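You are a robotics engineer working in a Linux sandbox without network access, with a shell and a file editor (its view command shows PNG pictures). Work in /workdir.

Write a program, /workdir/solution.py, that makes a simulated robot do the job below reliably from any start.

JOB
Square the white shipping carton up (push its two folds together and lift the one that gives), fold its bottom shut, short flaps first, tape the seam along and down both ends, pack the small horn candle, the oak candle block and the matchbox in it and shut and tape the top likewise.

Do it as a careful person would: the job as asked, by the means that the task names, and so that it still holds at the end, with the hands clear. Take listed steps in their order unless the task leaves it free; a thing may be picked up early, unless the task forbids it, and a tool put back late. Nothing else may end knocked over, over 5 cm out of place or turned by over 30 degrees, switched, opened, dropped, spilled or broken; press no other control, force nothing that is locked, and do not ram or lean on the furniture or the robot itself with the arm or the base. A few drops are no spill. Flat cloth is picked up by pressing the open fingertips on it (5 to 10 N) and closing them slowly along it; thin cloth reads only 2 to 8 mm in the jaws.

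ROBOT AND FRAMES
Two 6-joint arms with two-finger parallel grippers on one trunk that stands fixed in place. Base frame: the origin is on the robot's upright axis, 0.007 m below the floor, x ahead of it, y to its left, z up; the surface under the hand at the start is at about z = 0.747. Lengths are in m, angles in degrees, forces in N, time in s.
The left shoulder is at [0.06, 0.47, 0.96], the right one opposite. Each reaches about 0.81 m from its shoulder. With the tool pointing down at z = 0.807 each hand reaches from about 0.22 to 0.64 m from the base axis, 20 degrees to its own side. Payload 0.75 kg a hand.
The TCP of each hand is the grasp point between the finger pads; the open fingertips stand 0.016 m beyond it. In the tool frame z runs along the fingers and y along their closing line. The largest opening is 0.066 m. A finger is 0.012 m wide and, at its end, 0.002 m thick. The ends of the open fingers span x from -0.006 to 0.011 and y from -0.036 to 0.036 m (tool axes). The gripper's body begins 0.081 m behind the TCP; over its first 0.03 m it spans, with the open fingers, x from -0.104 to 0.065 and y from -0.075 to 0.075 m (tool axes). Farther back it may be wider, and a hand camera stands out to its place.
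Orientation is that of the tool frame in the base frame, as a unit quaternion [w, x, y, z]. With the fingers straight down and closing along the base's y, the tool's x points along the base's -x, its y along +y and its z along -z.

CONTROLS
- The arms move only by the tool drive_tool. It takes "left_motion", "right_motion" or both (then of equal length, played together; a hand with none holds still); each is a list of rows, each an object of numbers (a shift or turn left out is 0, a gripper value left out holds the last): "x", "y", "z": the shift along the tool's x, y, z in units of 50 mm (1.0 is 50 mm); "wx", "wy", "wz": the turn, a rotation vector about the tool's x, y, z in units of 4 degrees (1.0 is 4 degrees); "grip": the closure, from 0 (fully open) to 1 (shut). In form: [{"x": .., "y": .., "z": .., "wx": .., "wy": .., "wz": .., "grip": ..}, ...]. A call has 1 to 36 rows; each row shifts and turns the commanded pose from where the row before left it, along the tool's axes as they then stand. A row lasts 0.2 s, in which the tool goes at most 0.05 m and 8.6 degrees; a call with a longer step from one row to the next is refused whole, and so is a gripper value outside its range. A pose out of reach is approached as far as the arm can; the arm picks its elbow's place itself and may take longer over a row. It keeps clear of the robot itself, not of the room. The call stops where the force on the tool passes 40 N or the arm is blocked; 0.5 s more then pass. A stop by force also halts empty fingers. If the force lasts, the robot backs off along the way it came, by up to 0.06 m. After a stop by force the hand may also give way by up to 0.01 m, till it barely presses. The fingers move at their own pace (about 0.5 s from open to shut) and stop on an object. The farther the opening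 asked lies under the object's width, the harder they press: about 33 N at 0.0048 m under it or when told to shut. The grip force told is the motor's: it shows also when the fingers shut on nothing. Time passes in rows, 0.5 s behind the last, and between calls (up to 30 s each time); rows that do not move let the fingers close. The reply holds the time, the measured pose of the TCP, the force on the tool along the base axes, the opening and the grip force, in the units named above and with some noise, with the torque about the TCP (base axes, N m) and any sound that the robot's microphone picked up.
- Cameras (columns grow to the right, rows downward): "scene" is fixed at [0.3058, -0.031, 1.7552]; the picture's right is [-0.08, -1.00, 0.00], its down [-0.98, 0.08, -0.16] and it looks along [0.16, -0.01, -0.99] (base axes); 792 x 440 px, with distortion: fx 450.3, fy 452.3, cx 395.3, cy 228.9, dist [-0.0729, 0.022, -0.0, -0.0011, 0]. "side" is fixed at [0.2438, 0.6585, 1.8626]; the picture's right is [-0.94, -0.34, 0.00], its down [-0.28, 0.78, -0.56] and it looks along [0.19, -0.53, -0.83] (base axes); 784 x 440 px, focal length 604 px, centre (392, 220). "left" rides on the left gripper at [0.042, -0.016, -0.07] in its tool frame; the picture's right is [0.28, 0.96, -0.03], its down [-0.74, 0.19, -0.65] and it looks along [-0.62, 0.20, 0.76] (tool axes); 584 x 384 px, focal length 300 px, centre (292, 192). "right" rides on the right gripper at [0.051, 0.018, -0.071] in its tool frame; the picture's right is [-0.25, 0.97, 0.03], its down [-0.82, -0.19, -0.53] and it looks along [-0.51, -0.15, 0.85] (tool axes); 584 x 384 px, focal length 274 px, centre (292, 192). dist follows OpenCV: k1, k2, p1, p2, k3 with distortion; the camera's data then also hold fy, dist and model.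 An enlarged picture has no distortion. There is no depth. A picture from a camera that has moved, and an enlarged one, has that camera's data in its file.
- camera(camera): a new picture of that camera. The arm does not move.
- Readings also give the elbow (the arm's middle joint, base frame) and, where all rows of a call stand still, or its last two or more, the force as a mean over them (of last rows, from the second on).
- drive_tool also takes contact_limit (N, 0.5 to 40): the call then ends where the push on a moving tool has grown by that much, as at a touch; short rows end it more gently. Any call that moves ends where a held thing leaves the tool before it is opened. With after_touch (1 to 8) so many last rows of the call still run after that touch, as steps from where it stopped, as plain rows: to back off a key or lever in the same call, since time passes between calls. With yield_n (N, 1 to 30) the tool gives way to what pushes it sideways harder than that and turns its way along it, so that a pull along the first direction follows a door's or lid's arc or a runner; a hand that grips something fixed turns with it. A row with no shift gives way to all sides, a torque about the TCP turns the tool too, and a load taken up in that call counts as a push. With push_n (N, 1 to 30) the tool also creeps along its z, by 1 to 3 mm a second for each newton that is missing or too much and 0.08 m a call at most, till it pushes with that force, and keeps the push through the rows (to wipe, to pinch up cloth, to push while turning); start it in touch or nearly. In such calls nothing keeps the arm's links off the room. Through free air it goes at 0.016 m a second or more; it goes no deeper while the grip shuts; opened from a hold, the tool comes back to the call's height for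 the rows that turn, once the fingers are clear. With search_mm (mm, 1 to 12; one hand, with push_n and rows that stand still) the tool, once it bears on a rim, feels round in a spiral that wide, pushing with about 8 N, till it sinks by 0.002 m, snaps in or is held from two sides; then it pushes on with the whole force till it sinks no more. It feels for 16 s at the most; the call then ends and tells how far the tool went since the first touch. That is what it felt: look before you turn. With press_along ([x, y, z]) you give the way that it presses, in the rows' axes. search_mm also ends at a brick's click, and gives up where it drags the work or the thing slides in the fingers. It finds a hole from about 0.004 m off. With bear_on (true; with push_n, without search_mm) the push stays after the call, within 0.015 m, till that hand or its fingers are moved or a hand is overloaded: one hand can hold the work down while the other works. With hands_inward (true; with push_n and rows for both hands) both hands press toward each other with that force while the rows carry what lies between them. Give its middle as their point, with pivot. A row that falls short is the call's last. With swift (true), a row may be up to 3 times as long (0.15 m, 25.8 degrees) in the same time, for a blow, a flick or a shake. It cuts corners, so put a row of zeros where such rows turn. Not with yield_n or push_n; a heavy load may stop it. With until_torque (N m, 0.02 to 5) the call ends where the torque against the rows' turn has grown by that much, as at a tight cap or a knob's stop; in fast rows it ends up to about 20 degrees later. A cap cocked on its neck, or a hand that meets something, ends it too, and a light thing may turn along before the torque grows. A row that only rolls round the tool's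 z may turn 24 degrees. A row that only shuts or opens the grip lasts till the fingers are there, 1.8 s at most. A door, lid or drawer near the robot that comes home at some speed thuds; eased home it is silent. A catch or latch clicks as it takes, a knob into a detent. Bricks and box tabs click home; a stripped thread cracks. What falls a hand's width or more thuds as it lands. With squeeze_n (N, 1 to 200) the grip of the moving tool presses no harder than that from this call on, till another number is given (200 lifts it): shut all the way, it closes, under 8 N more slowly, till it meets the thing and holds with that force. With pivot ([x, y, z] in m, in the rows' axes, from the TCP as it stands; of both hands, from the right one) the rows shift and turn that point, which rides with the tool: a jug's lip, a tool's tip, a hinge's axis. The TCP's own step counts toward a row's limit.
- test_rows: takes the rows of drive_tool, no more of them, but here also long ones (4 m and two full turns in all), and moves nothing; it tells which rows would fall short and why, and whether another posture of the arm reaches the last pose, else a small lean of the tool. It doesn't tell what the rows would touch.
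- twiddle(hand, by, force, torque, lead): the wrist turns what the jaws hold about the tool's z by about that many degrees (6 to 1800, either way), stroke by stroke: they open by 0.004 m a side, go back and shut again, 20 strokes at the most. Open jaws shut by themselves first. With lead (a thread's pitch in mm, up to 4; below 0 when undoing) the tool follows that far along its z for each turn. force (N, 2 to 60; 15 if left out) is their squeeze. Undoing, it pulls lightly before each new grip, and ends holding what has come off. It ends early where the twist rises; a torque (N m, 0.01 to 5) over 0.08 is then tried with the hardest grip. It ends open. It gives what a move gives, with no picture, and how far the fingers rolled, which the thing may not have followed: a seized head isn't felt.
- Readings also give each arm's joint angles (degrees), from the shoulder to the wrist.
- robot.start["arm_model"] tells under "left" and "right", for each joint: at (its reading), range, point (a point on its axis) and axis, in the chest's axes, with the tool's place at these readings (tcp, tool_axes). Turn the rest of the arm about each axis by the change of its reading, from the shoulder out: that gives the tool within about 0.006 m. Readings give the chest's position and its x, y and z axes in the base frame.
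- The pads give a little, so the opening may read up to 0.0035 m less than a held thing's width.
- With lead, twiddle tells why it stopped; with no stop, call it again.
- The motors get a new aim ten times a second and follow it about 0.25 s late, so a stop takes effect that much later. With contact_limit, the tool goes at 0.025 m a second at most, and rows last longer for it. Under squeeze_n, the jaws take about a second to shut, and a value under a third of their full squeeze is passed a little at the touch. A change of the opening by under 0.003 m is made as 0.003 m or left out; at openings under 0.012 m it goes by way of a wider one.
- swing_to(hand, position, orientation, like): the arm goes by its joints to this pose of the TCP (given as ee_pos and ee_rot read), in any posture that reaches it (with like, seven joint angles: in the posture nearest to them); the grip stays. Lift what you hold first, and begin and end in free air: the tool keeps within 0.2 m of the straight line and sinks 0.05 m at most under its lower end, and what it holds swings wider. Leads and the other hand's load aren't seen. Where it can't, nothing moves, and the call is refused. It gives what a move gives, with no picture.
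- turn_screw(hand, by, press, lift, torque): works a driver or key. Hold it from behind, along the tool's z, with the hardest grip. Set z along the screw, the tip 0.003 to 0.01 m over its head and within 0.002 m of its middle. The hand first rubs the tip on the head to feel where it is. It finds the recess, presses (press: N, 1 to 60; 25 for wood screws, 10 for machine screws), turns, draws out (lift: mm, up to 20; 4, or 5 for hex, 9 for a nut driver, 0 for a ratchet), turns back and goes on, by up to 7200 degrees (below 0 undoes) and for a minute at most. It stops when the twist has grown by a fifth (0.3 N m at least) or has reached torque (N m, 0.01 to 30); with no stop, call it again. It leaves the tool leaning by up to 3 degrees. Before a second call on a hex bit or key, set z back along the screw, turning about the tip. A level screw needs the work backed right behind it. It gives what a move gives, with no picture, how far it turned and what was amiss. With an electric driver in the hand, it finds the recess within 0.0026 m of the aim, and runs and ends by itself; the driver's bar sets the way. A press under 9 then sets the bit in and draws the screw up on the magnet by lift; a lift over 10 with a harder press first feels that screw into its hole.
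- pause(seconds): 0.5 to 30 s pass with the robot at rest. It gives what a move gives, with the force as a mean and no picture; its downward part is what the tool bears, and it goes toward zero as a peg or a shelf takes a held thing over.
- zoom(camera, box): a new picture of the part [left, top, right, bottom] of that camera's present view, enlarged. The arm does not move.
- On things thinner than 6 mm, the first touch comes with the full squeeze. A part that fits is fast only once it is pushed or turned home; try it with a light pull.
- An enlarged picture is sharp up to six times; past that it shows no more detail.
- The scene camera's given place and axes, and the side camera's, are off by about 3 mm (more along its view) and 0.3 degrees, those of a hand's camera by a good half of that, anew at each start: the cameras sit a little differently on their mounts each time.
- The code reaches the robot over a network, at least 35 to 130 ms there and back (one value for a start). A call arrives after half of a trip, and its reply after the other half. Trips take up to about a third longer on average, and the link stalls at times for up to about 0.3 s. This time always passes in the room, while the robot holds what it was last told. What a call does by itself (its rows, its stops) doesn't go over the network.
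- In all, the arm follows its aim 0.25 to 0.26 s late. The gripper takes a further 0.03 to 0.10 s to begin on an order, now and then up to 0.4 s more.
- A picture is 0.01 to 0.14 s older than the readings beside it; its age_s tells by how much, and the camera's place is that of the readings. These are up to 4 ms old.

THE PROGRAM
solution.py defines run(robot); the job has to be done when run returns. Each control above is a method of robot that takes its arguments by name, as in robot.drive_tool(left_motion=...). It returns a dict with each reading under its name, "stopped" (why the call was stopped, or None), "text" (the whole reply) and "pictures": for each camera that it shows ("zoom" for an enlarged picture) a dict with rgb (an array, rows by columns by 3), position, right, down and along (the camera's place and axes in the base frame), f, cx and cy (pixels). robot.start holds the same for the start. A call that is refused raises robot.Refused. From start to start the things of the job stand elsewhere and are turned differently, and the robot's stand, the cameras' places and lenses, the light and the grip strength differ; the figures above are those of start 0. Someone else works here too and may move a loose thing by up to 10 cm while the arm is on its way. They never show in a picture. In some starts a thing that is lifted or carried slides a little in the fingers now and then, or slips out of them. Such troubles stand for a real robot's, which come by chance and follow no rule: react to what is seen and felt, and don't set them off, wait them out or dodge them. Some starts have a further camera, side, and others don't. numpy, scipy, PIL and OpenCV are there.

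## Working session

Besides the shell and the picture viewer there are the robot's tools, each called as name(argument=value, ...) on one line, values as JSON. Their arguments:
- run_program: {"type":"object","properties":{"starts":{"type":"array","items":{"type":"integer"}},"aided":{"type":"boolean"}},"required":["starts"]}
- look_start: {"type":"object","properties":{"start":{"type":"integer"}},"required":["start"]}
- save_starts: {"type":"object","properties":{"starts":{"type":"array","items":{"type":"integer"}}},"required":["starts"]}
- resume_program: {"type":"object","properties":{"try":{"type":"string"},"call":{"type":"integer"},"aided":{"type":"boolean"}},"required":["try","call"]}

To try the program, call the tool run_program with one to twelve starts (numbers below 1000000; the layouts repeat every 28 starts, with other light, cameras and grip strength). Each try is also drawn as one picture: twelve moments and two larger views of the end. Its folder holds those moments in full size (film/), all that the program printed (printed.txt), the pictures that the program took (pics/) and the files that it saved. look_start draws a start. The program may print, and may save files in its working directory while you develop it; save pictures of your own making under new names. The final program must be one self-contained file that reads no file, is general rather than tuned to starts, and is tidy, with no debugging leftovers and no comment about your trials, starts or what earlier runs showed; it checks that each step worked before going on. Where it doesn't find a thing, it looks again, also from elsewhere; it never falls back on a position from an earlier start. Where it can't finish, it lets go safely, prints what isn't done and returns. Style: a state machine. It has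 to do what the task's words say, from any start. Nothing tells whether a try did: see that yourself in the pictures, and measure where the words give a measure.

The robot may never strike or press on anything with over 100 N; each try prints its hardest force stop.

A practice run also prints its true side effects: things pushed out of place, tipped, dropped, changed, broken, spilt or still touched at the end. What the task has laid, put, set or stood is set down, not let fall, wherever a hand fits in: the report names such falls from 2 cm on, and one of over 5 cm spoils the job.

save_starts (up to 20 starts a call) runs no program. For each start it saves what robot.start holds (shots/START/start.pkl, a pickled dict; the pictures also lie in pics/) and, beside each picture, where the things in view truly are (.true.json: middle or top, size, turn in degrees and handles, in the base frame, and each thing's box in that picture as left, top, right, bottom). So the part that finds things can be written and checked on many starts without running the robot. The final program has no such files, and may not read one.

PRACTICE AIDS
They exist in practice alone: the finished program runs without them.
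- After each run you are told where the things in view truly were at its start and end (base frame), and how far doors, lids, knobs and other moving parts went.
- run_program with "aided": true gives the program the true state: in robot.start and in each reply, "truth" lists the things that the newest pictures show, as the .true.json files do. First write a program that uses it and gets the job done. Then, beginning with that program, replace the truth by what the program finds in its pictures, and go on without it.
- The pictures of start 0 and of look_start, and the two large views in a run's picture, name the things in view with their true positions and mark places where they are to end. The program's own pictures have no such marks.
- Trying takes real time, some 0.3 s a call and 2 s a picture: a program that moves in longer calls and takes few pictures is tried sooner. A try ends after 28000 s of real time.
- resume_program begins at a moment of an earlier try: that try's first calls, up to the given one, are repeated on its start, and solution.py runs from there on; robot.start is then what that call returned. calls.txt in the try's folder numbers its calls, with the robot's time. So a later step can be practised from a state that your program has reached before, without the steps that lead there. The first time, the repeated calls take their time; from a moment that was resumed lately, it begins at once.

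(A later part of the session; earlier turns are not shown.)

```bash
cd /workdir && cat src/20_carton.py src/40_body.py
```

```text
# ---------------------------------------------------------------- the carton

LENGTH, WIDTH, HALF_WALL, FLAP, BOARD = 0.22, 0.15, 0.0505, 0.076, 0.004
FLAT_CORNER, FLAT_HEIGHT = 2.0, 0.0066   # the flat carton gapes a little; the height of its middle
TAPE_WIDTH = 0.048
BOTTOM, TOP = 0, 1
LONG, SHORT = (0, 2), (1, 3)


def strokes_round(corners, counts):
    """Cuts the sides of a polygon into so many strokes each, of five points each."""
    corners = np.array(corners, float)
    sides = zip(corners, np.roll(corners, -1, axis=0), counts)
    return np.vstack([a + (b - a) * ((np.arange(5 * n) + 0.7) / (5 * n + 0.4)).reshape(n, 5, 1) for a, b, n in sides])


def panel_strokes():
    """Strokes round both faces of the twelve panels, anticlockwise and in half sizes, and their panels."""
    strokes = [strokes_round([(-s, s, -1), (-s, s, 1), (s, s, 1), (s, s, -1)], [3, 8 if panel % 2 == 0 else 6] * 2)
               for panel in range(12) for s in (1, -1)]
    return np.vstack(strokes), np.repeat(np.arange(24) // 2, [len(s) for s in strokes])


PANEL_STROKES, PANEL_OF = panel_strokes()


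class Flap(namedtuple('Flap', 'hinge out axis angle half')):
    """A flap: the middle of its crease, its wall's outward normal, the way it points when unfolded."""

    @property
    def crease(self):
        """The axis about which it folds inward."""
        return cross(self.out, self.axis)

    def along(self, angle=None):
        angle = self.angle if angle is None else angle
        return self.axis * cos(angle) - self.out * sin(angle)

    def normal(self, angle=None):
        return cross(self.along(angle), self.crease)

    def point(self, radius, angle=None):
        return self.hinge + self.along(angle) * radius


class Carton:
    """The tube of four walls with its eight flaps.

    Its x runs along the long walls and its z toward the bottom flaps; `corner` is the
    angle between its walls.
    """

    ink = vec(0.5, -0.4, -0.8)

    def __init__(self, centre, R, corner, folds=None):
        self.centre, self.R, self.corner = centre, R, corner
        self.folds = np.zeros((2, 4)) if folds is None else np.array(folds, float)

    @staticmethod
    def lying(centre, yaw, corner):
        return Carton(centre, frame(cross(heading(yaw), Z), y=Z), corner)

    def moved(self, Q, pivot, step=ZERO):
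        return Carton(pivot + Q @ (self.centre - pivot) + step, Q @ self.R, self.corner, self.folds)

    def nudged(self, x):
        """Shifted by x[:3], turned by x[3:6], opened by x[6] and with its flaps folded on by the rest."""
        rise = self.R[2] @ (heading(self.corner + x[6]) - heading(self.corner)) * WIDTH / 2
        return Carton(self.centre + x[:3] + Z * rise, exp_rot(np.radians(x[3:6])) @ self.R,
                      self.corner + x[6], self.folds + x[7:].reshape(2, 4))

    def resting(self, table):
        """Set level on the table."""
        up = max(np.vstack([self.R.T, -self.R.T]), key=lambda axis: axis[2])
        tilt = cross(up, Z)
        carton = self.moved(exp_rot(tilt / np.sinc(np.arcsin(norm(tilt)) / np.pi)), self.centre)
        lowest = min(box.centre[2] - np.abs(box.R[2]) @ box.half for box in carton.boxes)
        return carton.moved(np.eye(3), ZERO, Z * (table - lowest))

    def opened(self, corner):
        return Carton(self.centre, self.R, corner, self.folds)

    def folded(self, walls, angles):
        """With the upper flaps of these walls at other angles."""
        carton = self.opened(self.corner)
        carton.folds[self.upper, list(walls)] = angles
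        return carton

    def stood(self, x, y, yaw):
        """Slid to that place and turned the shorter way till it runs along that yaw."""
        return self.moved(turn(Z, wrap(yaw - bearing(self.R[:, 0]), 180)), self.centre, level(vec(x, y, 0) - self.centre))

    def tumbled(self):
        """The shapes in which it may come to rest after a mishap."""
        if self.folds.max() > 60:
            return [self.moved(turn(self.R[:, 0], roll), self.centre) for roll in (180, 90, 270)]
        return ([Carton(self.centre, np.eye(3), corner) for corner in (26, 90, 60, 125, 154)]
                + [Carton.lying(self.centre, 0, corner) for corner in (26, FLAT_CORNER, 14, 60, 90)])

    def lengthwise(self, direction):
        """Its long axis, by the end that points more in that direction."""
        return unit(level(self.R[:, 0])) * np.sign(self.R[:, 0] @ direction)

    def corners(self):
        long = self.R[:, 0] * LENGTH / 2
        short = self.R @ heading(self.corner) * WIDTH / 2
        return self.centre + np.array([-long - short, long - short, long + short, short - long])

    @property
    def upper(self):
        return BOTTOM if self.R[2, 2] > 0 else TOP

    @property
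    def shut(self):
        return self.folds[self.upper].min() > 80

    def flap(self, wall, end=None):
        end = self.upper if end is None else end
        a, b = self.corners()[[wall, (wall + 1) % 4]]
        out = cross(unit(b - a), self.R[:, 2])
        axis = self.R[:, 2] * (1 if end == BOTTOM else -1)
        hinge = (a + b + out * BOARD) / 2 + axis * (HALF_WALL - BOARD * (wall in SHORT))
        return Flap(hinge, out, axis, self.folds[end, wall], norm(b - a) / 2 - 0.003)

    def facing(self, direction, walls, end=None):
        return max((self.flap(wall, end) for wall in walls), key=lambda flap: flap.out @ direction)

    @property
    def lid(self):
        """The middle of its upper side when that is shut."""
        return self.centre + self.flap(0).axis * (HALF_WALL + BOARD / 2)

    @cached_property
    def boxes(self):
        """The walls, the bottom flaps and the top flaps."""
        walls, flaps = [], []
        for end, wall in itertools.product((BOTTOM, TOP), range(4)):
            f = self.flap(wall, end)
            flaps.append(Box(f.point(FLAP / 2), np.column_stack([f.crease, f.normal(), f.along()]),
                             vec(f.half, BOARD / 2, FLAP / 2)))
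            if end == BOTTOM:
                height = (f.hinge - self.centre) @ f.axis
                walls.append(Box(f.hinge - f.axis * height, np.column_stack([f.crease, f.out, f.axis]),
                                 vec(f.half + 0.003, BOARD / 2, height)))
        return walls + flaps

    @cached_property
    def faces(self):
        """The strokes round the panels' broad faces, and those faces' normals."""
        centres, axes, halves = (np.array(part)[PANEL_OF] for part in zip(*self.boxes))
        strokes = centres[:, None] + np.einsum('gij,gkj->gki', axes, PANEL_STROKES * halves[:, None])
        return strokes, axes[:, :, 1] * PANEL_STROKES[:, 0, 1:2]

    def outline(self, eye):
        return self.faces[0]

    def visible(self, strokes, eye):
        middles = strokes.mean(axis=1)
        rays = (eye - middles) / np.linalg.norm(eye - middles, axis=1)[:, None]
        height = PANEL_STROKES[:, :, 2].mean(axis=1)
        on_wall = PANEL_OF < 4
        end = np.where(on_wall, height < 0, PANEL_OF // 4 - 1)
        unbent = (np.where(on_wall, np.abs(height), -height) > 0.999) & (np.abs(self.folds[end, PANEL_OF % 4]) < 35)
        covered = (np.where(on_wall, np.abs(height), height) > 0.999) & (self.folds.min(axis=1)[end] > 80)
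        seen = (np.sum(self.faces[1] * rays, axis=1) > 0.15) & ~unbent & ~covered
        seen[seen] = ~shadowed(middles[seen] + self.faces[1][seen] * 0.0005, rays[seen], self.boxes)
        return seen


# ---------------------------------------------------------------- moving

PLATFORM = Box(vec(-0.33, 0, 0.33), np.eye(3), vec(0.5, 1, 0.5))
CLUTTER = 0.075   # nothing that lies on the table is higher
OUTSIDE = -0.56   # the right arm does not swing out beyond its shoulder
BACK = 0.67       # tall things stand at the back of the table


def blend(a, b, t):
    """The way point at the fraction t from a to b; b's point `at` goes straight."""
    R = a.R @ exp_rot(log_rot(a.R.T @ b.R) * t)
    point = (a.p + a.R @ b.at) * (1 - t) + (b.p + b.R @ b.at) * t
    return placed(point, R, b.opening, a.force * (1 - t) + b.force * t, b.at)


def part(runs, first, last=None):
    return {arm: run[first:last] for arm, run in runs.items()}


def closure(opening):
    return float(np.clip(1 - opening / OPEN, 0, 1))


class Body:
    """Turns way points into rows and plays them."""

    def __init__(self, robot):
        self.robot = robot
        self.left, self.right = self.arms = Arm('left'), Arm('right')
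        self.table = 0.742
        self.carton, self.heard = None, ''
        self.take(robot.start if 'left_ee_pos' in robot.start else robot.pause(seconds=0.5))
        for arm in self.arms:
            arm.stand()

    def other(self, arm):
        return self.right if arm is self.left else self.left

    def take(self, reply):
        if 'left_ee_pos' in reply:
            for arm in self.arms:
                arm.take(reply)
        return reply

    def wait(self, seconds):
        self.take(self.robot.pause(seconds=seconds))

    def swing(self, arm, q):
        """Goes to a posture close by, by the joints; tells whether the robot did so."""
        p, R = arm.aim(q, ZERO, TIP)
        x, y, z, w = Rotation.from_matrix(R).as_quat()
        try:
            self.take(self.robot.swing_to(
                hand=arm.name, position=p.tolist(), orientation=[float(v) for v in (w, x, y, z)],
                like=np.insert(np.degrees(q), 2, 0).tolist()))
        except self.robot.Refused:
            return False
        arm.command = p, R
        return True

    def anchor(self, arm):
        """Gives the arm a commanded pose that is known exactly."""
        arm.stand()
        if not self.swing(arm, arm.q):
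            arm.command = arm.read_pose

    def move(self, ways, speed=0.14, spin=30, rest=0, **options):
        """Takes the arms in `ways` through their way points, in step with each other."""
        ways = {arm: w if isinstance(w, list) else [w] for arm, w in ways.items()}
        steps = {arm: [(arm.q, arm.way)] for arm in ways}
        for i in range(max(map(len, ways.values()))):
            legs = {arm: (steps[arm][-1][1], w[min(i, len(w) - 1)]) for arm, w in ways.items()}
            seconds = max(max(norm(b.p - a.p) / speed, norm(b.p - a.p + (b.R - a.R) @ b.at) / speed,
                              angle_between(a.R, b.R) / spin, norm(b.force - a.force) / 20)
                          for a, b in legs.values())
            count = max(1, int(np.ceil(seconds / 0.2 - 0.05)))
            for arm, (a, b) in legs.items():
                for k in range(count):
                    way = blend(a, b, (k + 1) / count)
                    q = arm.solve(way, steps[arm][-1][0])
                    if q is None or abs(q[4]) > 0.3 and np.abs(q - steps[arm][-1][0]).max() > 1.6:
                        raise Trouble('the %s hand cannot reach %s' % (arm.name, np.round(way.p, 3)))
                    steps[arm].append((q, way))
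        self.play({arm: s[1:] + s[-1:] * rest for arm, s in steps.items()}, **options)
        for arm in ways:
            arm.q = arm.solve(arm.way, arm.read)

    def sweep(self, arm, path, opening):
        """Takes the arm through a list of postures."""
        steps, last = [], arm.q
        pace = 1 if arm.grip is None else 0.6
        for a, b in zip([arm.q] + path, path):
            count = int(np.degrees(np.abs(b - a).max()) * 2) + 1
            for k in range(1, count + 1):
                q = a + (b - a) * k / count
                (p, R), (p0, R0) = arm.true_pose(q), arm.true_pose(last)
                if k == count or max(norm(p - p0) / 0.03, angle_between(R, R0) / 6.3, max(abs(q - last)) / 0.16) > pace:
                    steps.append((q, Way(p, R, opening)))
                    last = q
        self.follow(arm, steps)

    def wring(self, arm, run):
        """Turns the wrist over into the posture for a run, while the point `at` goes straight to where that begins."""
        path, at = arm.plan(run)[1], run[0].at
        if not path:
            raise Trouble('the work is out of reach')
        steps, q = [], arm.q
        for t in np.linspace(0, 1, 8 + int(np.abs(path[0] - arm.q).max() / 0.15))[1:]:
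            target = blend(arm.way, run[0], min(1, 3 * t))
            q = np.r_[q[:3], (arm.q + (path[0] - arm.q) * t)[3:]]
            for _ in range(4):
                p, R = arm.true_pose(q)
                point, (joints, axes) = p + R @ at, arm.chain(q)[2:]
                q[:3] += np.linalg.solve(np.cross(axes[:3], point - joints[:3]).T, target.p + target.R @ at - point)
            steps.append((q, Way(*arm.true_pose(q), at=at)))
        self.follow(arm, steps)

    def follow(self, arm, steps):
        """Plays steps in free air, and swings by the joints over those with a straight wrist."""
        def straight(i):
            return abs(steps[i][0][4]) < 0.1 and i < len(steps) - 1

        for skipped, group in itertools.groupby(range(len(steps)), straight):
            group = list(group)
            if not skipped:
                first = group[0] and next((i for i in group[:5] if self.swing(arm, steps[i][0])), group[0])
                self.play({arm: steps[first:group[-1] + 1]})
        if np.abs(arm.read - arm.q).max() > 0.6:
            self.anchor(arm)
            raise Trouble('the %s arm took another posture' % arm.name)

    def play(self, steps, **options):
        """Plays (posture, way point) steps."""
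        rows = {arm: [] for arm in steps}
        for i in range(len(next(iter(steps.values())))):
            aims = {arm: arm.aim(s[i][0], s[i][1].force, s[i][1].at) for arm, s in steps.items()}
            parts = 1 + int(max(max(norm(p - arm.command[0]) / 0.049, angle_between(R, arm.command[1]) / 8.5)
                                for arm, (p, R) in aims.items()))
            for arm, (p, R) in aims.items():
                p0, R0 = arm.command
                spin = log_rot(R0.T @ R) / parts
                arm.command, arm.way = (p, R), steps[arm][i][1]
                for k in range(parts):
                    shift = (R0 @ exp_rot(spin * k)).T @ (p - p0) / parts
                    values = np.r_[shift / 0.05, np.degrees(spin) / 4].tolist()
                    row = dict(zip(('x', 'y', 'z', 'wx', 'wy', 'wz'), values))
                    if arm.way.opening is not None:
                        row['grip'] = closure(arm.way.opening)
                    rows[arm].append(row)
        self.heard = ''
        for first in range(0, len(next(iter(rows.values()))), 36):
            motions = {arm.name + '_motion': r[first:first + 36] for arm, r in rows.items()}
            reply = self.take(self.robot.drive_tool(**motions, **options))
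            self.heard += reply['text'].partition('heard:')[2].split('\n')[0]
            if reply['stopped'] or 'out of reach' in reply['text']:
                for arm in self.arms:
                    self.anchor(arm)
                raise Trouble(reply['stopped'] or 'a pose was out of reach')

    def settle(self, *arms, within=0.0015):
        """Takes out what the free arms still lie off their way points."""
        for _ in range(2):
            off = [arm for arm in arms if norm(arm.point(arm.way.at) - arm.way.p - arm.way.R @ arm.way.at) > within]
            if not off:
                return
            for arm in off:
                arm.bias = np.clip(arm.bias + 0.8 * (arm.read - arm.q), -0.02, 0.02)
                arm.q = arm.read
            self.move({arm: arm.way for arm in off})

    def jaws(self, opening, *arms, **options):
        self.move({arm: arm.way._replace(opening=opening) for arm in arms}, rest=1, **options)

    def slack(self, arm, q):
        """The room that a posture has to spare toward each thing that a travelling arm keeps off."""
        other, balls = self.other(arm), arm.balls(q)
        return vec(box_gap(balls[7:], [PLATFORM]) - 0.015,
                   np.min(balls[:, 2] - balls[:, 3]) - self.table - CLUTTER,
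                   np.min(balls[:, 1] - balls[:, 3]) - OUTSIDE,
                   BACK - np.max(balls[:, 0] + balls[:, 3]),
                   box_gap(balls, self.carton and self.carton.boxes) - 0.025,
                   ball_gap(balls, other.balls(other.q)) - 0.03,
                   ball_gap(balls[:10], balls[14:]) - 0.005)

    def route(self, arm, goal):
        """Postures by which the arm gets to the posture `goal` without touching anything."""
        ends = [(arm.balls(q), self.slack(arm, q)) for q in (arm.q, goal)]

        def clear(q):
            balls = arm.balls(q)
            needed = np.min([slack + 0.12 * np.abs(balls - end).max() for end, slack in ends], axis=0)
            return np.all(self.slack(arm, q) > np.minimum(needed, 0) - 0.004)

        def length(*path):
            return sum(np.abs(arm.balls(a) - arm.balls(b)).max() + 0.05 * norm(a - b) for a, b in zip(path, path[1:]))

        def passable(*path):
            return all(clear(a + (b - a) * t) for a, b in zip(path, path[1:])
                       for t in np.linspace(0, 1, int(length(a, b) / 0.02) + 3)[1:-1])

        if passable(arm.q, goal):
            return [goal]
        dice = np.random.default_rng(0)
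        trees, routes = ([[arm.q]], [[goal]]), []
        for attempt in range(600):
            a, b = (tree[dice.integers(len(tree))][-1] for tree in trees)
            near = a + (b - a) * np.clip(dice.uniform(-0.4, 1.4), 0, 1)
            p, R = arm.true_pose(near)
            spread = min(0.05 + attempt / 500, 0.15)
            via = arm.solve(Way(p + (dice.normal(size=3) * 0.7 + Z * 0.7 - R[:, 2] * 0.5) * spread,
                                exp_rot(dice.normal(size=3) * spread * 2.5) @ R), near)
            if via is None or not clear(via):
                continue
            links = []
            for tree in trees:
                nearest = tree[:1] + sorted(tree[1:], key=lambda path: norm(path[-1] - via))[:3]
                link = next((path + [via] for path in nearest if passable(path[-1], via)), None)
                if link:
                    tree.append(link)
                    links.append(link)
            if len(links) == 2:
                routes.append(links[0] + links[1][-2::-1])
            if len(routes) > 5 - attempt / 15 and routes:
                return min(routes, key=lambda path: length(*path))[1:]
        raise Trouble('the %s arm finds no free way' % arm.name)

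    def travel(self, arm, goal, opening=None):
        arm.bias = np.zeros(6)
        self.sweep(arm, self.route(arm, goal), opening)

    def retire(self, arm):
        self.travel(arm, arm.postures(Way(vec(0.4, -0.4 * arm.sign, 1.02), leaning(X, 15)))[0])

    def reach(self, runs):
        """Takes the arms through free air to where their runs begin, in postures that suit the whole runs."""
        paths = {arm: arm.plan(run)[1] for arm, run in runs.items()}
        if not all(paths.values()):
            raise Trouble('the work is out of reach')

        def gap(arm):
            other = self.other(arm)
            return min(ball_gap(arm.balls(q), other.balls(other.q)) for q in paths[arm][:1 if other in runs else None])

        order = sorted(runs, key=gap, reverse=True)
        if gap(order[0]) < 0.06 and not self.other(order[0]).busy:
            self.retire(self.other(order[0]))
        for arm in order:
            self.travel(arm, paths[arm][0], runs[arm][0].opening)
```

```bash
cd /workdir && cat src/50_watch.py src/55_hands.py
```

```text
# ---------------------------------------------------------------- looking

class Watch(Body):
    """Takes pictures and keeps track of where things are."""

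    def __init__(self, robot):
        super().__init__(robot)
        self.stands = {name: Stand() for name in robot.start['pictures'] if name in ('scene', 'side')}
        carriers = dict(self.stands, left=self.left, right=self.right)
        self.survey = [View(picture, carriers[name], self.arms) for name, picture in robot.start['pictures'].items()]
        self.mounts = {view.carrier: view.mount for view in self.survey}
        self.ground, self.sighting = None, []
        self.things, self.lost = {}, {}   # by their kinds: where things lie, and where they left a hand

    def hand_views(self, *arms):
        self.wait(0.5)
        return [View(self.take(self.robot.camera(camera=arm.name))['pictures'][arm.name], arm, self.arms)
                for arm in arms]

    def room_views(self, target=None, radius=0.2):
        """Pictures from the fixed cameras, enlarged round the target if there is one."""
        views = []
        for name, stand in self.stands.items():
            if target is None:
                views.append(View(self.take(self.robot.camera(camera=name))['pictures'][name], stand, self.arms))
                continue
            whole = next(view for view in self.survey if view.carrier is stand)
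            size = vec(*whole.rgb.shape[1::-1])
            half = size * min(0.5, radius * whole.focal[1] / norm(target - whole.place()) / size[1])
            middle = whole.project(target)
            if np.all(np.abs(middle - size / 2) < size / 2):
                middle = np.clip(middle, half, size - half)
                reply = self.take(self.robot.zoom(camera=name, box=np.r_[middle - half, middle + half].astype(int).tolist()))
                views.append(View(reply['pictures']['zoom'], stand, self.arms))
        return views

    def viewpoints(self, arm, target, distance, lean, spare=0.0):
        """The free postures from which the arm's camera sees the target past its fingers, the best first."""
        position, axes = self.mounts[arm]
        gaze = unit(axes[:, 2] - 0.22 * axes[:, 1])
        options = itertools.product((0, 0.08, 0.16, 0.24), (0, -17, 17, 32), range(-165, 180, 15))
        for farther, steeper, aside in sorted(options, key=lambda o: o[0] / 0.08 + abs(o[1]) / 25 + abs(o[2]) / 150):
            R = leaning(heading(bearing(target - arm.shoulder) + aside), lean + steeper)
            easy, path = arm.plan([Way(target - R @ (position + gaze * (distance + farther)), R)])
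            if easy > 0 and path[0][4] > 0 and self.slack(arm, path[0]).min() > spare:
                yield path[0]

    def tour(self, arm, target, count, distance=0.28):
        """So many pictures of the target, from poses as different as they can be."""
        postures = np.array(list(itertools.islice(self.viewpoints(arm, target, distance, 0, 0.025), count ** 2 * 2)))
        if not len(postures):
            return []
        weights = vec(2, 2, 2, 1.5, 1.5, 0.7)
        chosen = [int(np.argmin(np.linalg.norm(postures - np.median(postures, axis=0), axis=1)))]
        while len(chosen) < min(count, len(postures)):
            chosen.append(int(cdist(postures * weights, postures[chosen] * weights).min(axis=1).argmax()))
        views = []
        while chosen:
            nearest = min(chosen, key=lambda i: np.abs(postures[i] - arm.q).max())
            chosen.remove(nearest)
            self.travel(arm, postures[nearest], OPEN)
            views += self.hand_views(arm)
        return views

    def look_at(self, target, distance, lean):
        """Pictures of the target from the fixed cameras and from each free hand."""
        arms = []
        for arm in sorted(self.arms, key=lambda arm: norm(arm.way.p - target)):
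            posture = None if arm.busy else next(self.viewpoints(arm, target, distance, lean), None)
            if posture is not None:
                self.travel(arm, posture, OPEN)
                arms.append(arm)
        return self.hand_views(*arms) + self.room_views(target)

    def look_round(self):
        """Finds the flat carton, and by it the table's height and the errors of arms and cameras."""
        middle = find_flat(self.survey, self.table)[0].centre
        self.survey += self.tour(self.left, vec(0.48, 0.6, self.table), 2, 0.36)
        self.survey += self.tour(self.right, middle, 6)
        self.survey += self.tour(self.right, middle - Y * 0.28, 2, 0.33)
        self.survey += self.room_views()
        self.survey += self.tour(self.left, middle + Y * 0.3 + X * 0.03, 3)
        self.survey += self.tour(self.left, middle + Y * 0.08, 5)
        flats = find_flat(self.survey, self.table)
        found = calibrate(self.survey, max(flats, key=lambda flat: calibrate(self.survey, flat).support))
        if found.support < 0.4:
            raise Trouble('the flat carton is not to be seen')
        self.carton, self.table = found.shape, found.shape.centre[2] - FLAT_HEIGHT
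        self.ground = Ground(self.survey, self.table, self.carton)
        for arm in self.arms:
            arm.way = Way(*arm.true_pose(arm.q))

    def clutter(self, but=None):
        """Balls that fill the loose things on the table."""
        return np.vstack([vec(9, 9, 9, 0), self.ground.heaps]
                         + [thing.balls for kind, thing in self.things.items() if kind is not but])

    def past_carton(self, views):
        """The views, told that the carton hides what lies behind it."""
        for view in views:
            view.screens = self.carton.boxes
        return views

    def seek(self, views, kind, region):
        """Searches a region of the plan, beside the carton and the other things."""
        points = PLAN[region] + Z * (self.table + 0.006)
        region[region] = ((box_distance(points, self.carton.boxes) > 0.006)
                          & (cdist(points[:, :2], self.clutter(kind)[:, :2]).min(axis=1) > 0.03))
        return search(views, kind, self.table, region)

    def find(self, kind, near=None):
        """Finds a thing anywhere on the table, or near where it was, from more and more sides."""
        if near is None:
            views, region = list(self.survey), self.ground.room > (-0.04 if kind is Gun else 0.005)
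        else:
            views = self.past_carton(self.look_at(near, 0.3, 0))
            region = np.linalg.norm(PLAN - level(near), axis=2) < 0.17
        for count in (2, 3, 0):
            found = self.seek(views, kind, region)
            if found.support > kind.sure * (1 if count else 0.75):
                self.things[kind] = found.shape
                return
            target = found.shape.centre if near is None else near
            views += self.past_carton(self.tour(self.left if target[1] > 0 else self.right, target, count, 0.25))
        raise Trouble('the %s is not to be seen' % kind.name)

    def see_thing(self, kind, arm):
        """Tells from close by whether a thing still lies about where it was."""
        thing = self.things[kind]
        views = self.hand_views(arm) + self.past_carton(self.room_views(thing.box.centre, 0.16))
        found = best_fit(fit_thing(views, thing.nudged([*thing.R @ step, 0, 0]), 0.004)
                         for step in (ZERO, X * 0.012, -X * 0.012, Y * 0.008, -Y * 0.008))
        seen = found.support > 0.5 and found.count >= 8
        if seen:
            self.things[kind] = found.shape
        return seen

    def see_gun(self, arm):
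        """Finds how the gun sits in the jaws."""
        gun = arm.grip.carried(*arm.pose())
        views = self.look_at(gun.at(Gun.roller * 0.7), 0.25, 50)

        def slid(x):
            return Gun(gun.centre + gun.R @ x[:3], gun.R @ exp_rot(np.radians(x[3:])))

        found = best_fit(fit(views, lambda x: slid(x + (ahead, 0, 0, 0, droop, 0)), [0.004, 0.001, 0.004, 1, 4, 0.7], 0.006)
                         for ahead, droop in ((0, 1), (0, 7), (0.009, 1), (-0.009, 1)))
        if found.support > 0.38:
            arm.grip = found.shape.gripped(*arm.pose())

    def see_carton(self, *guesses):
        """Looks at the carton, if need be again from farther off, and takes the guess that turns out right."""
        guesses = [guess.resting(self.table) for guess in guesses or [self.carton]]
        self.carton = guesses[0]
        for distance, lean, enough in ((0.36, 15, 0.45), (0.45, 0, 0.33)):
            self.sighting = self.look_at(self.carton.centre + Z * 0.015, distance, lean)
            found = self.recognise(self.sighting, guesses)
            if found.support > 0.33:
                self.carton = found.shape
            if found.support > enough:
                return
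        raise Trouble('the carton is not to be seen')

    def see_tape(self, depth):
        """Tells whether tape runs along the seam of the carton, just seen shut, and so far down both its ends."""
        u, lid = self.carton.lengthwise(X), self.carton.lid
        views = list(self.sighting)
        for arm, end in ((self.right, u), (self.left, -u)):
            wall = self.carton.facing(end, SHORT)
            tab = level(wall.hinge + wall.out * BOARD / 2) + Z * (lid[2] - (depth + 0.011) / 2)
            line = tab, -Z * (depth - 0.011) / 2, cross(Z, wall.out)

            def faces_tab(q):
                p, R = arm.true_pose(q)
                return unit(p + R @ self.mounts[arm][0] - tab) @ wall.out > 0.42

            for q in itertools.islice(filter(faces_tab, self.viewpoints(arm, tab, 0.22, 0)), 0, 9, 3):
                if tape_votes(views, *line).all():
                    break
                self.travel(arm, q, OPEN)
                views += self.hand_views(arm)
            votes = tape_votes(views, *line)
            if votes.min() < 0 or np.mean(votes > 0) < 0.6:
                return False
        return np.mean(tape_votes(views, lid, u * 0.098, cross(Z, u)) < 0) < 0.06

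    def recognise(self, views, guesses):
        """The fit of one of these guesses, or else of the carton in another place, shape or attitude."""
        elsewhere = (itertools.islice(carton_places(views, shape.resting(self.table), self.table), 5)
                     for shape in guesses + guesses[0].tumbled())
        found = []
        for shapes in itertools.chain([guesses], elsewhere):
            best = best_fit(fit_carton(views, shape, 0.02) for shape in shapes)
            found.append(refold(views, best) if best.support > 0.25 else best)
            if found[-1].support > 0.47:
                break
        return best_fit(found)

    def glance(self, *arms):
        """Makes sure from where the hands are that the carton still stands where it was."""
        views = self.hand_views(*arms) + self.room_views(self.carton.centre)
        found = fit_carton(views, self.carton, 0.008, 0.3)
        if found.support > 0.35 and np.abs(found.shape.corners() - self.carton.corners()).max() < 0.007:
            self.carton = fit_carton(views + self.sighting, found.shape, 0.002, 0.3).shape
        else:
            self.see_carton()


# ---------------------------------------------------------------- handling

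PAD = vec(0.004, 0, 0)             # where the fingers pinch a flap
HEEL = vec(0.011, 0, 0.016)        # the corner of a leaning fingertip that touches down
TOE = vec(-0.003, 0, 0.016)        # and the one that leads
DRAGGING_OPTIONS = [(30, 20, 38, 45), (0, 20, -20, 40)]   # the hand's lean, and its turn from the line to its shoulder


class Hands(Watch):
    """Chooses among ways of doing a thing, and takes and puts down loose things."""

    def __init__(self, robot):
        super().__init__(robot)
        self.option, self.failures = None, Counter()   # the options in use, and how often each has failed
        self.homes = {}                                # where things are put back, by their kinds

    def merit(self, runs, but=None):
        """How many degrees of the joints, or millimetres of room, runs of way points have to spare."""
        plans = {arm: arm.plan(run) for arm, run in runs.items()}
        worst = min(easy for easy, _ in plans.values())
        if worst < -20:
            return worst
        balls = [[arm.balls(q, way.opening) for q, way in zip(plans[arm][1], run)] for arm, run in runs.items()]
        gaps = [ball_gap(a, b) - 0.005 for a, b in zip(*balls)] if len(balls) == 2 else []
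        swept = np.vstack([b[7:] for path in balls for b in path])
        ideal = [arm.ideal_hand(q) for arm in runs for q in plans[arm][1]]
        gaps += [box_gap(np.vstack([swept] + ideal), [PLATFORM]) - 0.003, ball_gap(swept, self.clutter(but))]
        if but:
            gaps.append(box_gap(swept, self.carton.boxes))
        return min(worst, 1000 * min(gaps))

    def choose(self, build, options, but=None):
        """The merit of the first options with which build() gives easy runs, or else of the best, and the options."""
        tried = []
        for option in itertools.product(*options):
            tried.append((min(self.merit(build(*option), but), 5) - 4 * self.failures[option], option))
            if tried[-1][0] > 4:
                break
        return max(tried, key=lambda t: t[0])

    def easiest(self, build, *options):
        return build(*self.choose(build, options)[1])

    def approach(self, build, *options, kind=None):
        """Brings the hands to where the runs of build() begin and looks again from there; gives the runs."""
        for patience in (2, 1, 0, 0):
            merit, option = self.choose(build, options, kind)
            if merit < (-8 if kind in GOODS else -25):
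                raise Trouble('the work is out of reach')
            self.option, runs = option, build(*option)
            self.reach(runs)

            def in_place(index):
                if not kind:
                    self.glance(*runs)
                elif not self.see_thing(kind, *runs) and patience:
                    self.find(kind, self.things[kind].centre)
                return self.arrived(build(*option), index)

            if in_place(0):
                if not kind:
                    return build(*option)
                self.hover(build(*option))
                if in_place(1):
                    return {arm: run[1:2] + run[1:] for arm, run in build(*option).items()}
        raise Trouble('the work does not stay in its place')

    def arrived(self, runs, index):
        return all(norm(run[index].p - arm.way.p) < 0.02 and angle_between(run[index].R, arm.way.R) < 12
                   for arm, run in runs.items())

    def hover(self, runs):
        """Goes exactly to the second way points of the runs."""
        self.move(part(runs, 0, 2))
        self.settle(*runs)

    def descend(self, runs, speed=0.06):
        self.hover(runs)
        self.move(part(runs, 2), speed)

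    def feel(self, runs):
        """Presses on as the first way points say; gives the runs, shifted to where the hands met the surface."""
        self.move(part(runs, 0, 1), 0.03)
        felt = {}
        for arm, run in runs.items():
            p, R, _, force, at = run[0]
            off = unit(force) * np.clip(unit(force) @ (arm.point(at) - p - R @ at), -0.015, 0.015)
            felt[arm] = [way._replace(p=way.p + off) for way in run]
        return felt

    def grasp_run(self, arm, thing, *option):
        way = thing.grasp(*option)
        return {arm: [backed(way, *thing.standoff), backed(way, 0.04), way, backed(way, 0, Z * 0.085)]}

    def pick(self, arm, kind, *options):
        runs = self.approach(lambda *option: self.grasp_run(arm, self.things[kind], *option), *options, kind=kind)
        self.descend(part(runs, 0, 3))
        self.jaws(0, arm, squeeze_n=kind.squeeze)
        thing = self.things[kind]
        if kind not in self.homes or norm(self.homes[kind].box.centre - thing.box.centre) > 0.03:
            self.homes[kind] = thing
        askew = wrap(bearing(arm.way.R[:, 1]) - bearing(thing.R[:, 1]) - kind.turns[0], 90)
        arm.grip, arm.busy = thing.nudged(vec(0, 0, 0, askew, 0)).gripped(*arm.way[:2]), True
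        self.check_grip(arm)
        self.move({arm: arm.shifted(Z * 0.085)}, 0.06)
        self.check_grip(arm)

    def holds(self, arm):
        return arm.grip is not None and abs(arm.width - arm.grip.width) < 0.011

    def check_grip(self, arm):
        if not self.holds(arm):
            raise Trouble('the %s is not in the jaws' % arm.grip.name)

    def release(self, arm):
        arm.grip, arm.busy = None, False
        self.jaws(min(OPEN, arm.width + 0.016), arm, squeeze_n=200)

    def laying_run(self, arm, thing):
        way = placed(thing.centre, thing.R @ arm.grip.R.T, at=arm.grip.centre)
        return {arm: [backed(way, 0, Z * 0.085), way]}

    def put(self, arm, thing):
        """Lays what the arm holds down in the pose of `thing`."""
        runs = self.laying_run(arm, thing)
        self.reach(runs)
        self.check_grip(arm)
        self.move(runs, 0.06)
        self.things[type(thing)] = thing
        self.release(arm)
        self.move({arm: [backed(arm.way, 0.03), backed(arm.way, 0.03, Z * 0.06)]})

    def put_back(self, arm):
        home = self.homes[type(arm.grip)]
        poses = [home.nudged(vec(0, 0, 0, turned, 0)) for turned in (0, 5, -5, 10, -10)]
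        self.put(arm, *self.choose(lambda pose: self.laying_run(arm, pose), [poses], type(home))[1])

    def dragging_run(self, arm, track, turned, opening, lean, aside):
        """The fingertips press on a thing and slide it over the table, along a track of points."""
        toward = bearing(track[0] - arm.shoulder) + aside * arm.sign
        slid = [placed(point, leaning(heading(toward + by), lean), opening, -Z * 6, HEEL)
                for point, by in zip(track, np.linspace(0, turned, len(track)))]
        return {arm: [backed(slid[0], 0, Z * 0.085), backed(slid[0], 0, Z * 0.025), *slid,
                      backed(slid[-1], 0), backed(slid[-1], 0, Z * 0.085)]}

    def drag(self, build, *options, kind=None):
        runs = self.approach(build, *options, kind=kind)
        self.move(part(runs, 0, 2), 0.06)
        self.move(self.feel(part(runs, 2)), 0.035)

    def withdraw(self, arm):
        """Takes a hand a little way off the work, along its fingers if it can."""
        def run(back, up, lean):
            way = backed(arm.way, back, Z * up)
            return {arm: [swung(way, way.p, cross(way.p - arm.shoulder, Z), lean)]}

        if self.slack(arm, arm.q).min() < -0.005:
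            self.move(self.easiest(run, (0,) if arm.grip else (0.045, 0.02, 0), (0.05,) if arm.grip else (0.025, 0.05), (0, 8, 16)), 0.06)

    def let_go(self):
        """Sets down what the hands hold and takes them off the work."""
        for arm in self.arms:
            self.anchor(arm)
        pinching = [arm for arm in self.arms if arm.grip is None and arm.squeeze > 8 and 0.001 < arm.width < 0.007]
        if pinching:
            with suppress(Trouble):
                self.move({arm: arm.shifted(-Z * 0.09) for arm in pinching}, 0.025, contact_limit=7)
        for arm in sorted(self.arms, key=self.holds, reverse=True):
            if not self.holds(arm):
                if arm.grip:
                    self.lost[type(arm.grip)] = level(arm.point()) + Z * self.table
                with suppress(Trouble):
                    self.release(arm)
            with suppress(Trouble):
                self.withdraw(arm)
        for arm in self.arms:
            if self.holds(arm):
                self.put_back(arm)
```

```bash
cd /workdir && cat exp/j1.py | head -150 && ls runs/066_start218 && grep -E "TROUBLE|POOR|unseen|NOT TAPED|leant|STOPPED|REFUSED|tight|felt" runs/066*/log.txt | cut -c1-200 | head -80
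```

```text
AID=set(open('/workdir/exp/aid.txt').read().split())
def mm(v): return (np.asarray(v)*1e3).round().astype(int)
def cdiff(C,T): return f"d{mm(C.centre-T.centre)} r{np.degrees(log_rot(C.R@T.R.T)).round().astype(int)} c{C.corner-T.corner:.0f} f{(C.folds-T.folds)[T.upper].round().astype(int)}"
class Dev(Job):
    off=ZERO; state=''
    def say(s,*a): log(f'{s.robot.n} t{s.robot.clock:.0f}',*a)
    def true(s,guess):
        T=truecarton(s.robot,guess); return T and T.moved(np.eye(3),ZERO,s.off)
    def look_round(s):
        super().look_round(); T=s.true(s.carton)
        if T is None and 'c' in s.robot.truth: m=s.robot.moved; s.robot.moved=-1; T=s.true(s.carton); s.robot.moved=m
        if T: s.off=s.carton.centre-T.centre
        s.say('flat',cs(s.carton),'off',mm(s.off),'table',round(s.table,4),list(s.stands))
    def recognise(s,views,guesses):
        f=super().recognise(views,guesses); T=s.true(f.shape); dump((s.state,'see',views,guesses,T,f.shape,s.table),'sights.pkl')
        if f.support<.47 or T and (norm(T.centre-f.shape.centre)>.01 or np.abs(T.folds-f.shape.folds)[T.upper].max()>15): s.say('  POOR',s.state,round(f.support,2),T and cdiff(f.shape,T))
        s.say(' see',cs(T or f.shape),f'{f.support:.2f}/{f.count}',cdiff(f.shape,T) if T else '')
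        return f._replace(shape=T) if T and 'carton' in AID else f
    all=None
    def hand_views(s,*a):
        s.hv=super().hand_views(*a)
        if s.all is not None: s.all+=s.hv
        return list(s.hv)
    def room_views(s,*a): s.rv=super().room_views(*a); return list(s.rv)
    def glance(s,*arms):
        g=s.carton
        if 'carton' in AID: s.hand_views(*arms); s.room_views(g.centre)
        else: super().glance(*arms)
        T=s.true(s.carton); dump((s.state,'glance',s.hv+s.rv,[g],T,s.carton,s.table),'sights.pkl')
        if T and 'carton' in AID: s.carton=T
        if np.abs(g.corners()-s.carton.corners()).max()>.004: s.say(' glance moved',cdiff(s.carton,g),cdiff(s.carton,T) if T else '')
    def thing_note(s,tag,kind):
        t=s.robot.truth.get(TN[kind]); a=s.things[kind]
        if t and norm(a.centre-truething(kind,t).centre-s.off)<.006 and tag!='refind': return
        s.say(' ',tag,kind.__name__,mm(a.centre),round(bearing(a.R[:,0])),tdiff(a,truething(kind,t),s.off) if t else '')
    def see_thing(s,kind,arm):
        g=s.things[kind]; ok=super().see_thing(kind,arm); dump((kind,s.hv+s.rv,g,s.things[kind],s.robot.truth.get(TN[kind]),s.off),'things.pkl')
        if s.robot.truth: s.thing_note('close',kind)
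        if not ok: s.say('  unseen',kind.__name__)
        return ok
    def see_tape(s,d):
        s.all=[]; ok=super().see_tape(d); dump((s.sighting+s.all,s.carton),'tapes.pkl'); s.all=None; s.say(' TAPED' if ok else ' NOT TAPED'); return ok
    def find(s,kind,near=None):
        super().find(kind,near)
        if s.robot.truth or near is not None: s.thing_note('find' if near is None else 'refind',kind)
    def choose(s,build,options,but=None):
        r=super().choose(build,options,but)
        import sys
        if sys._getframe(1).f_code.co_name=='approach' and r[0]<0: s.say('  tight',round(r[0]),[getattr(o,'name',o) for o in r[1]])
        return r
    def play(s,*a,**k):
        super().play(*a,**k)
        if 'probe' in AID and s.state=='tape' and s.left.busy and s.robot.truth:
            s.robot.camera(camera='scene'); t=s.robot.truth.get(TN[Gun]); T=s.true(s.carton); P=getattr(s,'probed',None) or s.carton; s.probed=T or P
            if T and norm(level(T.centre-P.centre))>.002 or s.right.width>.0226: s.say('  probe w',s.right.width,t and s.gunerr(t),T and cdiff(T,s.carton))
        else: s.probed=None
    def feel(s,runs):
        f=super().feel(runs); o=[round(1e3*float((f[a][0].p-runs[a][0].p)@unit(runs[a][0].force)),1) for a in runs]
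        if max(map(abs,o))>3.5: s.say('  felt',o)
        return f
    def see_gun(s,*a):
        g=s.right.grip; super().see_gun(*a); p,R=s.right.pose()
        t=s.robot.truth.get(TN[Gun]); dump((s.hv+s.rv,g,s.right.grip,(p,R),t,s.off,s.carton),'guns.pkl'); n=s.right.grip
        s.say(' gun seen',mm((n.centre-g.centre)@g.R),'roller',mm((n.at(Gun.roller)-g.at(Gun.roller))@g.R),t and s.gunerr(t))
    def gunerr(s,t):
        G=s.right.grip.carried(*s.right.pose())
        return [((vec(*p)+s.off-G.centre)@G.R*1e3-l).round().astype(int).tolist() for p,l in((t['centre'],(42,17,29)),(t['handles'][0],(-53,0,29)))]
    def swing(s,arm,q):
        ok=super().swing(arm,q)
        if not ok: s.say('  swing refused')
        return ok
def run(robot):
    rec=Rec(robot); name='take_stock'
    if robot.start.get('clock',0)>0:
        job,name=next((j,n) for f in sorted(glob.glob('/workdir/runs/*_start'+os.getcwd().split('start')[-1]+'/state_*.pkl'),key=lambda f:(abs(float(f.split('_')[-1][:-4])-robot.start['clock']))) for j,n in loadall(f)); job.robot=rec
        job.wait(.5)
        for a in job.arms: job.anchor(a)
        for k,v in dict(homes={},option=None,failures=Counter(),lost={},cleared=False).items(): job.__dict__.setdefault(k,v)
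        for x in AID:
            if x.startswith('x_'):
                try: exec(open(f'/workdir/exp/{x[2:]}.py').read(),dict(globals(),job=job,rec=rec))
                except Exception: log(traceback.format_exc()[-700:])
                return
    else: job=Dev(rec)
    state=getattr(job,name); fails=0
    while state:
        job.attempts[job.attempt(state)]+=1
        if job.attempts[job.attempt(state)]>ATTEMPTS.get(state.__name__,4): state=job.give_up
        name=job.state=state.__name__
        if 'stop_'+name in AID: break
        job.say(name)
        if name!='take_stock':
            keep=job.survey; job.survey=[v for v in keep[:4]]; dump((job,name),f'state_{rec.n}_{name}_{rec.clock}.pkl'); job.survey=keep
        try: state=state()
        except Trouble as e:
            job.say('TROUBLE',str(e)[:150],[f.name for f in traceback.extract_tb(e.__traceback__)][2:]); fails+=1
            if fails>7 or 'once' in AID: break
            state=job.recover
        except Exception: log(traceback.format_exc()[-700:]); break
    job.say('END')
calls.txt
film
film.png
guns.pkl
log.txt
pics
printed.txt
rec.pkl
sights.pkl
solution.py
state_123_stand_up_221.6.pkl
state_149_square_256.0.pkl
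state_173_fold_short_293.7.pkl
state_193_fold_long_341.2.pkl
state_233_tape_416.1.pkl
state_305_recover_536.6.pkl
state_324_tape_570.5.pkl
state_370_recover_633.6.pkl
state_393_tape_666.6.pkl
state_449_recover_741.4.pkl
state_471_tape_775.5.pkl
state_528_recover_851.0.pkl
state_550_tape_884.7.pkl
state_59_clear_87.0.pkl
state_601_recover_953.0.pkl
state_623_tape_986.7.pkl
state_646_recover_1011.7.pkl
state_667_give_up_1032.0.pkl
state_79_clear_131.2.pkl
state_99_align_160.7.pkl
state_99_clear_160.7.pkl
state_99_open_up_160.7.pkl
tapes.pkl
things.pkl
runs/066_start213/log.txt:90 t146   unseen Block
runs/066_start213/log.txt:497 t822   unseen Horn
runs/066_start218/log.txt:305 t537 TROUBLE the tape does not take ['lay']
runs/066_start218/log.txt:324 t570  NOT TAPED
runs/066_start218/log.txt:370 t634 TROUBLE the tape does not take ['lay']
runs/066_start218/log.txt:393 t667  NOT TAPED
runs/066_start218/log.txt:449 t741 TROUBLE the work is out of reach ['reach']
runs/066_start218/log.txt:471 t776  NOT TAPED
runs/066_start218/log.txt:528 t851 TROUBLE the work is out of reach ['reach']
runs/066_start218/log.txt:550 t885  NOT TAPED
runs/066_start218/log.txt:601 t953 TROUBLE the work is out of reach ['reach']
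runs/066_start218/log.txt:623 t987  NOT TAPED
runs/066_start218/log.txt:STOPPED 643 1009.0 stopped (right hand): the held thing left the tool; the commanded pose is now the measured one
runs/066_start218/log.txt:646 t1012 TROUBLE a pose was out of reach ['reach', 'travel', 'sweep', 'follow', 'play', 'play']
runs/066_start218/log.txt:660 t1025  NOT TAPED
runs/066_start219/log.txt:  REFUSED swing_to it found no way there; nothing moved [48.0, -6.0, 0.0, 118.0, 111.0, -8.0, 57.0]
runs/066_start219/log.txt:  REFUSED swing_to it found no way there; nothing moved [49.0, -5.0, 0.0, 117.0, 117.0, -10.0, 50.0]
runs/066_start219/log.txt:  REFUSED swing_to it found no way there; nothing moved [50.0, -4.0, 0.0, 115.0, 123.0, -12.0, 44.0]
runs/066_start219/log.txt:  REFUSED swing_to it found no way there; nothing moved [50.0, -3.0, 0.0, 113.0, 129.0, -14.0, 38.0]
runs/066_start219/log.txt:  REFUSED swing_to it found no way there; nothing moved [50.0, -2.0, 0.0, 111.0, 135.0, -16.0, 31.0]
runs/066_start219/log.txt:692 t1189 TROUBLE a pose was out of reach ['wring', 'follow', 'play', 'play']
runs/066_start219/log.txt:711 t1219  NOT TAPED
runs/066_start220/log.txt:398 t664   tight -90 [0, 0]
runs/066_start220/log.txt:398 t664 TROUBLE the work is out of reach ['approach']
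runs/066_start220/log.txt:409 t676   tight -90 [0, 0]
runs/066_start220/log.txt:409 t676 TROUBLE the work is out of reach ['approach']
runs/066_start220/log.txt:420 t685   tight -90 [0, 0]
runs/066_start220/log.txt:420 t685 TROUBLE the work is out of reach ['approach']
runs/066_start220/log.txt:431 t694   tight -90 [0, 0]
runs/066_start220/log.txt:431 t694 TROUBLE the work is out of reach ['approach']
runs/066_start220/log.txt:442 t704   tight -90 [0, 0]
runs/066_start220/log.txt:442 t704 TROUBLE the work is out of reach ['approach']
runs/066_start220/log.txt:453 t713   tight -90 [0, 0]
runs/066_start220/log.txt:453 t713 TROUBLE the work is out of reach ['approach']
runs/066_start220/log.txt:464 t722   tight -90 [0, 0]
runs/066_start220/log.txt:464 t722 TROUBLE the work is out of reach ['approach']
runs/066_start222/log.txt:STOPPED 289 507.3 stopped in row 8 (right hand): the held thing left the tool; the commanded pose is now the measured one
runs/066_start222/log.txt:291 t509 TROUBLE stopped in row 8 (right hand): the held thing left the tool; the commanded pose is now the measured one ['pick', 'move', 'play', 'play']
runs/066_start222/log.txt:741 t1226 TROUBLE the tape does not take ['lay']
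runs/066_start222/log.txt:766 t1264  NOT TAPED
runs/066_start222/log.txt:843 t1372 TROUBLE the tape does not take ['lay']
runs/066_start222/log.txt:868 t1410  NOT TAPED
runs/066_start229/log.txt:STOPPED 449 758.9 stopped in row 22 (left hand): the held thing left the tool; the commanded pose is now the measured one
runs/066_start229/log.txt:451 t761 TROUBLE stopped in row 22 (left hand): the held thing left the tool; the commanded pose is now the measured one ['move', 'play', 'play']
runs/066_start229/log.txt:512 t846   felt [11.5, 4.5]
runs/066_start229/log.txt:534 t884   felt [10.2, 2.8]
runs/066_start229/log.txt:556 t921   felt [9.6, 2.9]
runs/066_start229/log.txt:578 t959   felt [11.5, 3.5]
runs/066_start229/log.txt:600 t997   felt [11.4, 2.8]
runs/066_start229/log.txt:622 t1035   felt [8.5, 2.4]
runs/066_start229/log.txt:644 t1072   felt [6.1, 3.0]
runs/066_start229/log.txt:655 t1094   tight -3 [40, 12]
runs/066_start229/log.txt:664 t1114 TROUBLE the flap is not in the jaws ['pinch']
runs/066_start229/log.txt:684 t1144 TROUBLE the flap is not in the jaws ['pinch']
runs/066_start229/log.txt:705 t1178 TROUBLE the flap is not in the jaws ['pinch']
runs/066_start229/log.txt:726 t1213 TROUBLE the flap is not in the jaws ['pinch']
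```

```bash
cd /workdir && cat runs/066_start218/log.txt | sed -n 1,60p | cut -c1-220; cat tools/tapelog.py; cat exp/rec.py 2>/dev/null | head -60; cat tools/b.sh
```

```text
0 t0 take_stock
59 t87 flat [449 -46 752] y-120 th2 [0 0 0 0 0 0 0 0] off [ 0 -1  0] table 0.7451 ['scene', 'side']
59 t87 clear
79 t131 clear
99 t161 clear
99 t161 align
99 t161 open_up
123 t222  see [455 -42 785] y-121 th29 [0 0 0 0 0 0 0 0] 0.84/248 d[0 0 0] r[0 0 0] c0 f[0 0 0 0]
123 t222 stand_up
149 t256  see [376 -84 872] y-85 th34 [ 0  0 -1  0  1  0  0 -1] 0.78/251 d[-1  0  0] r[0 0 0] c0 f[1 1 0 0]
149 t256 square
173 t294  see [386 -47 872] y-90 th90 [ 0  0 -1  0  2  0  0 -1] 0.81/251 d[ 0 -1  0] r[0 0 0] c0 f[1 1 0 0]
173 t294 fold_short
193 t341  see [386 -49 872] y-89 th89 [ 0 89 -1 90  1  0  1 -1] 0.72/287 d[0 0 0] r[0 0 0] c0 f[1 1 0 0]
193 t341 fold_long
213 t373  see [405 -86 872] y-41 th87 [ 0 89 -1 90  1  0  1 -1] 0.69/282 d[ 0  0 -1] r[1 0 0] c0 f[ 1  0 -2 -1]
233 t416  see [406 -84 872] y-41 th87 [53 89 53 90  1  0  1 -1] 0.57/258 d[ 0 -1  0] r[0 0 0] c0 f[0 0 1 0]
233 t416 tape
260 t452  gun seen [0 1 0] roller [ 0  0 -6] [[-2, -1, -2], [1, -1, -2]]
  ! 273 heard: rip
  ! 281 heard: rip, rip
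  ! 289 heard: snap
291 t502   probe w 0.0219 [[-1, -3, -1], [0, -3, -1]] d[-17 130  -2] r[ -1   1 -45] c-0 f[0 0 0 0]
305 t537   probe w 0.0219 [[-2, -3, 10], [5, -3, -18]] d[-21 132  -1] r[ -1   1 -47] c-0 f[0 0 0 0]
305 t537 TROUBLE the tape does not take ['lay']
305 t537 recover
324 t570  see [371  46 871] y-88 th87 [90 90 90 90  2  0  8 -1] 0.67/163 d[ 1  0 -1] r[  1   0 180] c1 f[0 0 0 0]
324 t570  NOT TAPED
324 t570 tape
350 t607  gun seen [0 0 2] roller [ 0 -1  2] [[-1, -1, -2], [1, 0, -1]]
360 t619   probe w 0.0221 [[-1, 0, -2], [0, 0, -1]] d[4 0 1] r[  1   0 180] c-0 f[0 0 0 0]
370 t634 TROUBLE the tape does not take ['lay']
370 t634 recover
390 t662  see [375  47 872] y-88 th88 [90 90 90 90 -1  0  8 -1] 0.66/202 d[0 0 0] r[   0    0 -180] c0 f[0 0 0 0]
393 t667  NOT TAPED
393 t667 tape
421 t701  gun seen [0 0 1] roller [ 0 -1  0] [[0, -1, -1], [1, 0, 0]]
  ! 438 heard: rip
  ! 446 heard: rip, rip
447 t738   probe w 0.0222 [[4, 0, -3], [6, -5, 5]] d[8 1 0] r[  1   0 180] c-0 f[0 0 0 0]
449 t741   probe w 0.0222 [[4, 0, -3], [6, -5, 5]] d[0 1 1] r[  -1    0 -180] c-0 f[0 0 0 0]
449 t741 TROUBLE the work is out of reach ['reach']
449 t741 recover
  ! 454 heard: snap
468 t771  see [376  47 871] y-88 th88 [90 90 90 90 -1  0  8 -1] 0.65/199 d[0 0 0] r[   0    0 -180] c0 f[0 0 0 0]
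471 t776  NOT TAPED
471 t776 tape
499 t810  gun seen [-1  0 -1] roller [-1 -1 -6] [[-1, -1, 0], [1, -1, 0]]
508 t822   probe w 0.0219 [[-2, -1, 0], [0, 0, 0]] d[2 1 1] r[  1   0 180] c-0 f[0 0 0 0]
  ! 517 heard: rip
  ! 525 heard: rip, rip, rip
528 t851   probe w 0.0223 [[3, -3, 1], [4, 2, 1]] d[ 3 -2  1] r[  -1    0 -179] c-0 f[0 1 0 0]
528 t851 TROUBLE the work is out of reach ['reach']
528 t851 recover
  ! 533 heard: snap
547 t881  see [379  44 871] y-86 th88 [90 91 90 90 -1  0  9 -1] 0.66/202 d[ 0  0 -1] r[   0    0 -180] c0 f[ 0 -1  0  0]
550 t885  NOT TAPED
550 t885 tape
575 t914  gun seen [5 0 1] roller [ 5  1 -1] [[-1, -1, -1], [1, -1, -1]]
585 t926   probe w 0.0219 [[-1, -1, -1], [1, -1, -1]] d[4 1 1] r[  1   0 180] c-0 f[0 0 0 0]
exec(open('/workdir/tools/env.py').read())
for run in sys.argv[1:]:
    L=loadall(f'/workdir/runs/{run}/rec.pkl')
    for views,g0,g,(p,R),t,off,C in loadall(f'/workdir/runs/{run}/guns.pkl'):
        arm=[a for a,_,_ in views[0].postures][1]; u=C.lengthwise(X); F=np.array([u,cross(Z,u),Z]); out=[]; q=arm.read.copy()
        for i0,l in enumerate(L):
            if 'left_ee_pos' in l[2]:
                arm.take(l[2])
                if np.abs(arm.read-q).max()<.002: break
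        for i in range(i0,min(len(L),i0+130)):
            if L[i][0]!='drive_tool': continue
            p0=arm.read.copy(); arm.take(L[i][2])
            if np.abs(p0-arm.read).max()<.001: continue
            r=F@(arm.point(g.at(Gun.roller+Z*29))-C.lid); h=L[i][2]['text'].partition('heard:')[2].split('\n')[0].replace('rip','r').replace('snap','S').replace(', ','').strip()
            e=F@g.carried(*arm.pose()).R[:,0]; tilt=np.degrees(np.arctan2(-e[0],-e[2]))
            touch=abs(r[0])<.133 and r[2]<0 or abs(r[0])<.11 and r[2]<.017
            if h or touch: out.append(f"{i%100}:{r[0]*1e3:.0f},{r[2]*1e3:.0f}"+(f"/{tilt:.0f}°{h}" if h else '')+(f"w{arm.width*1e3:.1f}" if arm.width>.0226 else ''))
            if r[2]>.09 and r[0]<0: break
        print(run,i0,round(arm.squeeze),' '.join(out))
#!/bin/bash
# b.sh [exp file]: builds solution.py from src (+ dev harness + experiment)
cd /workdir; if [ -z "$1" ]; then cat src/*.py > solution.py; else cat src/*.py exp/dev2.py "$@" > solution.py; fi; python3 -m py_compile solution.py; wc -l solution.py
```

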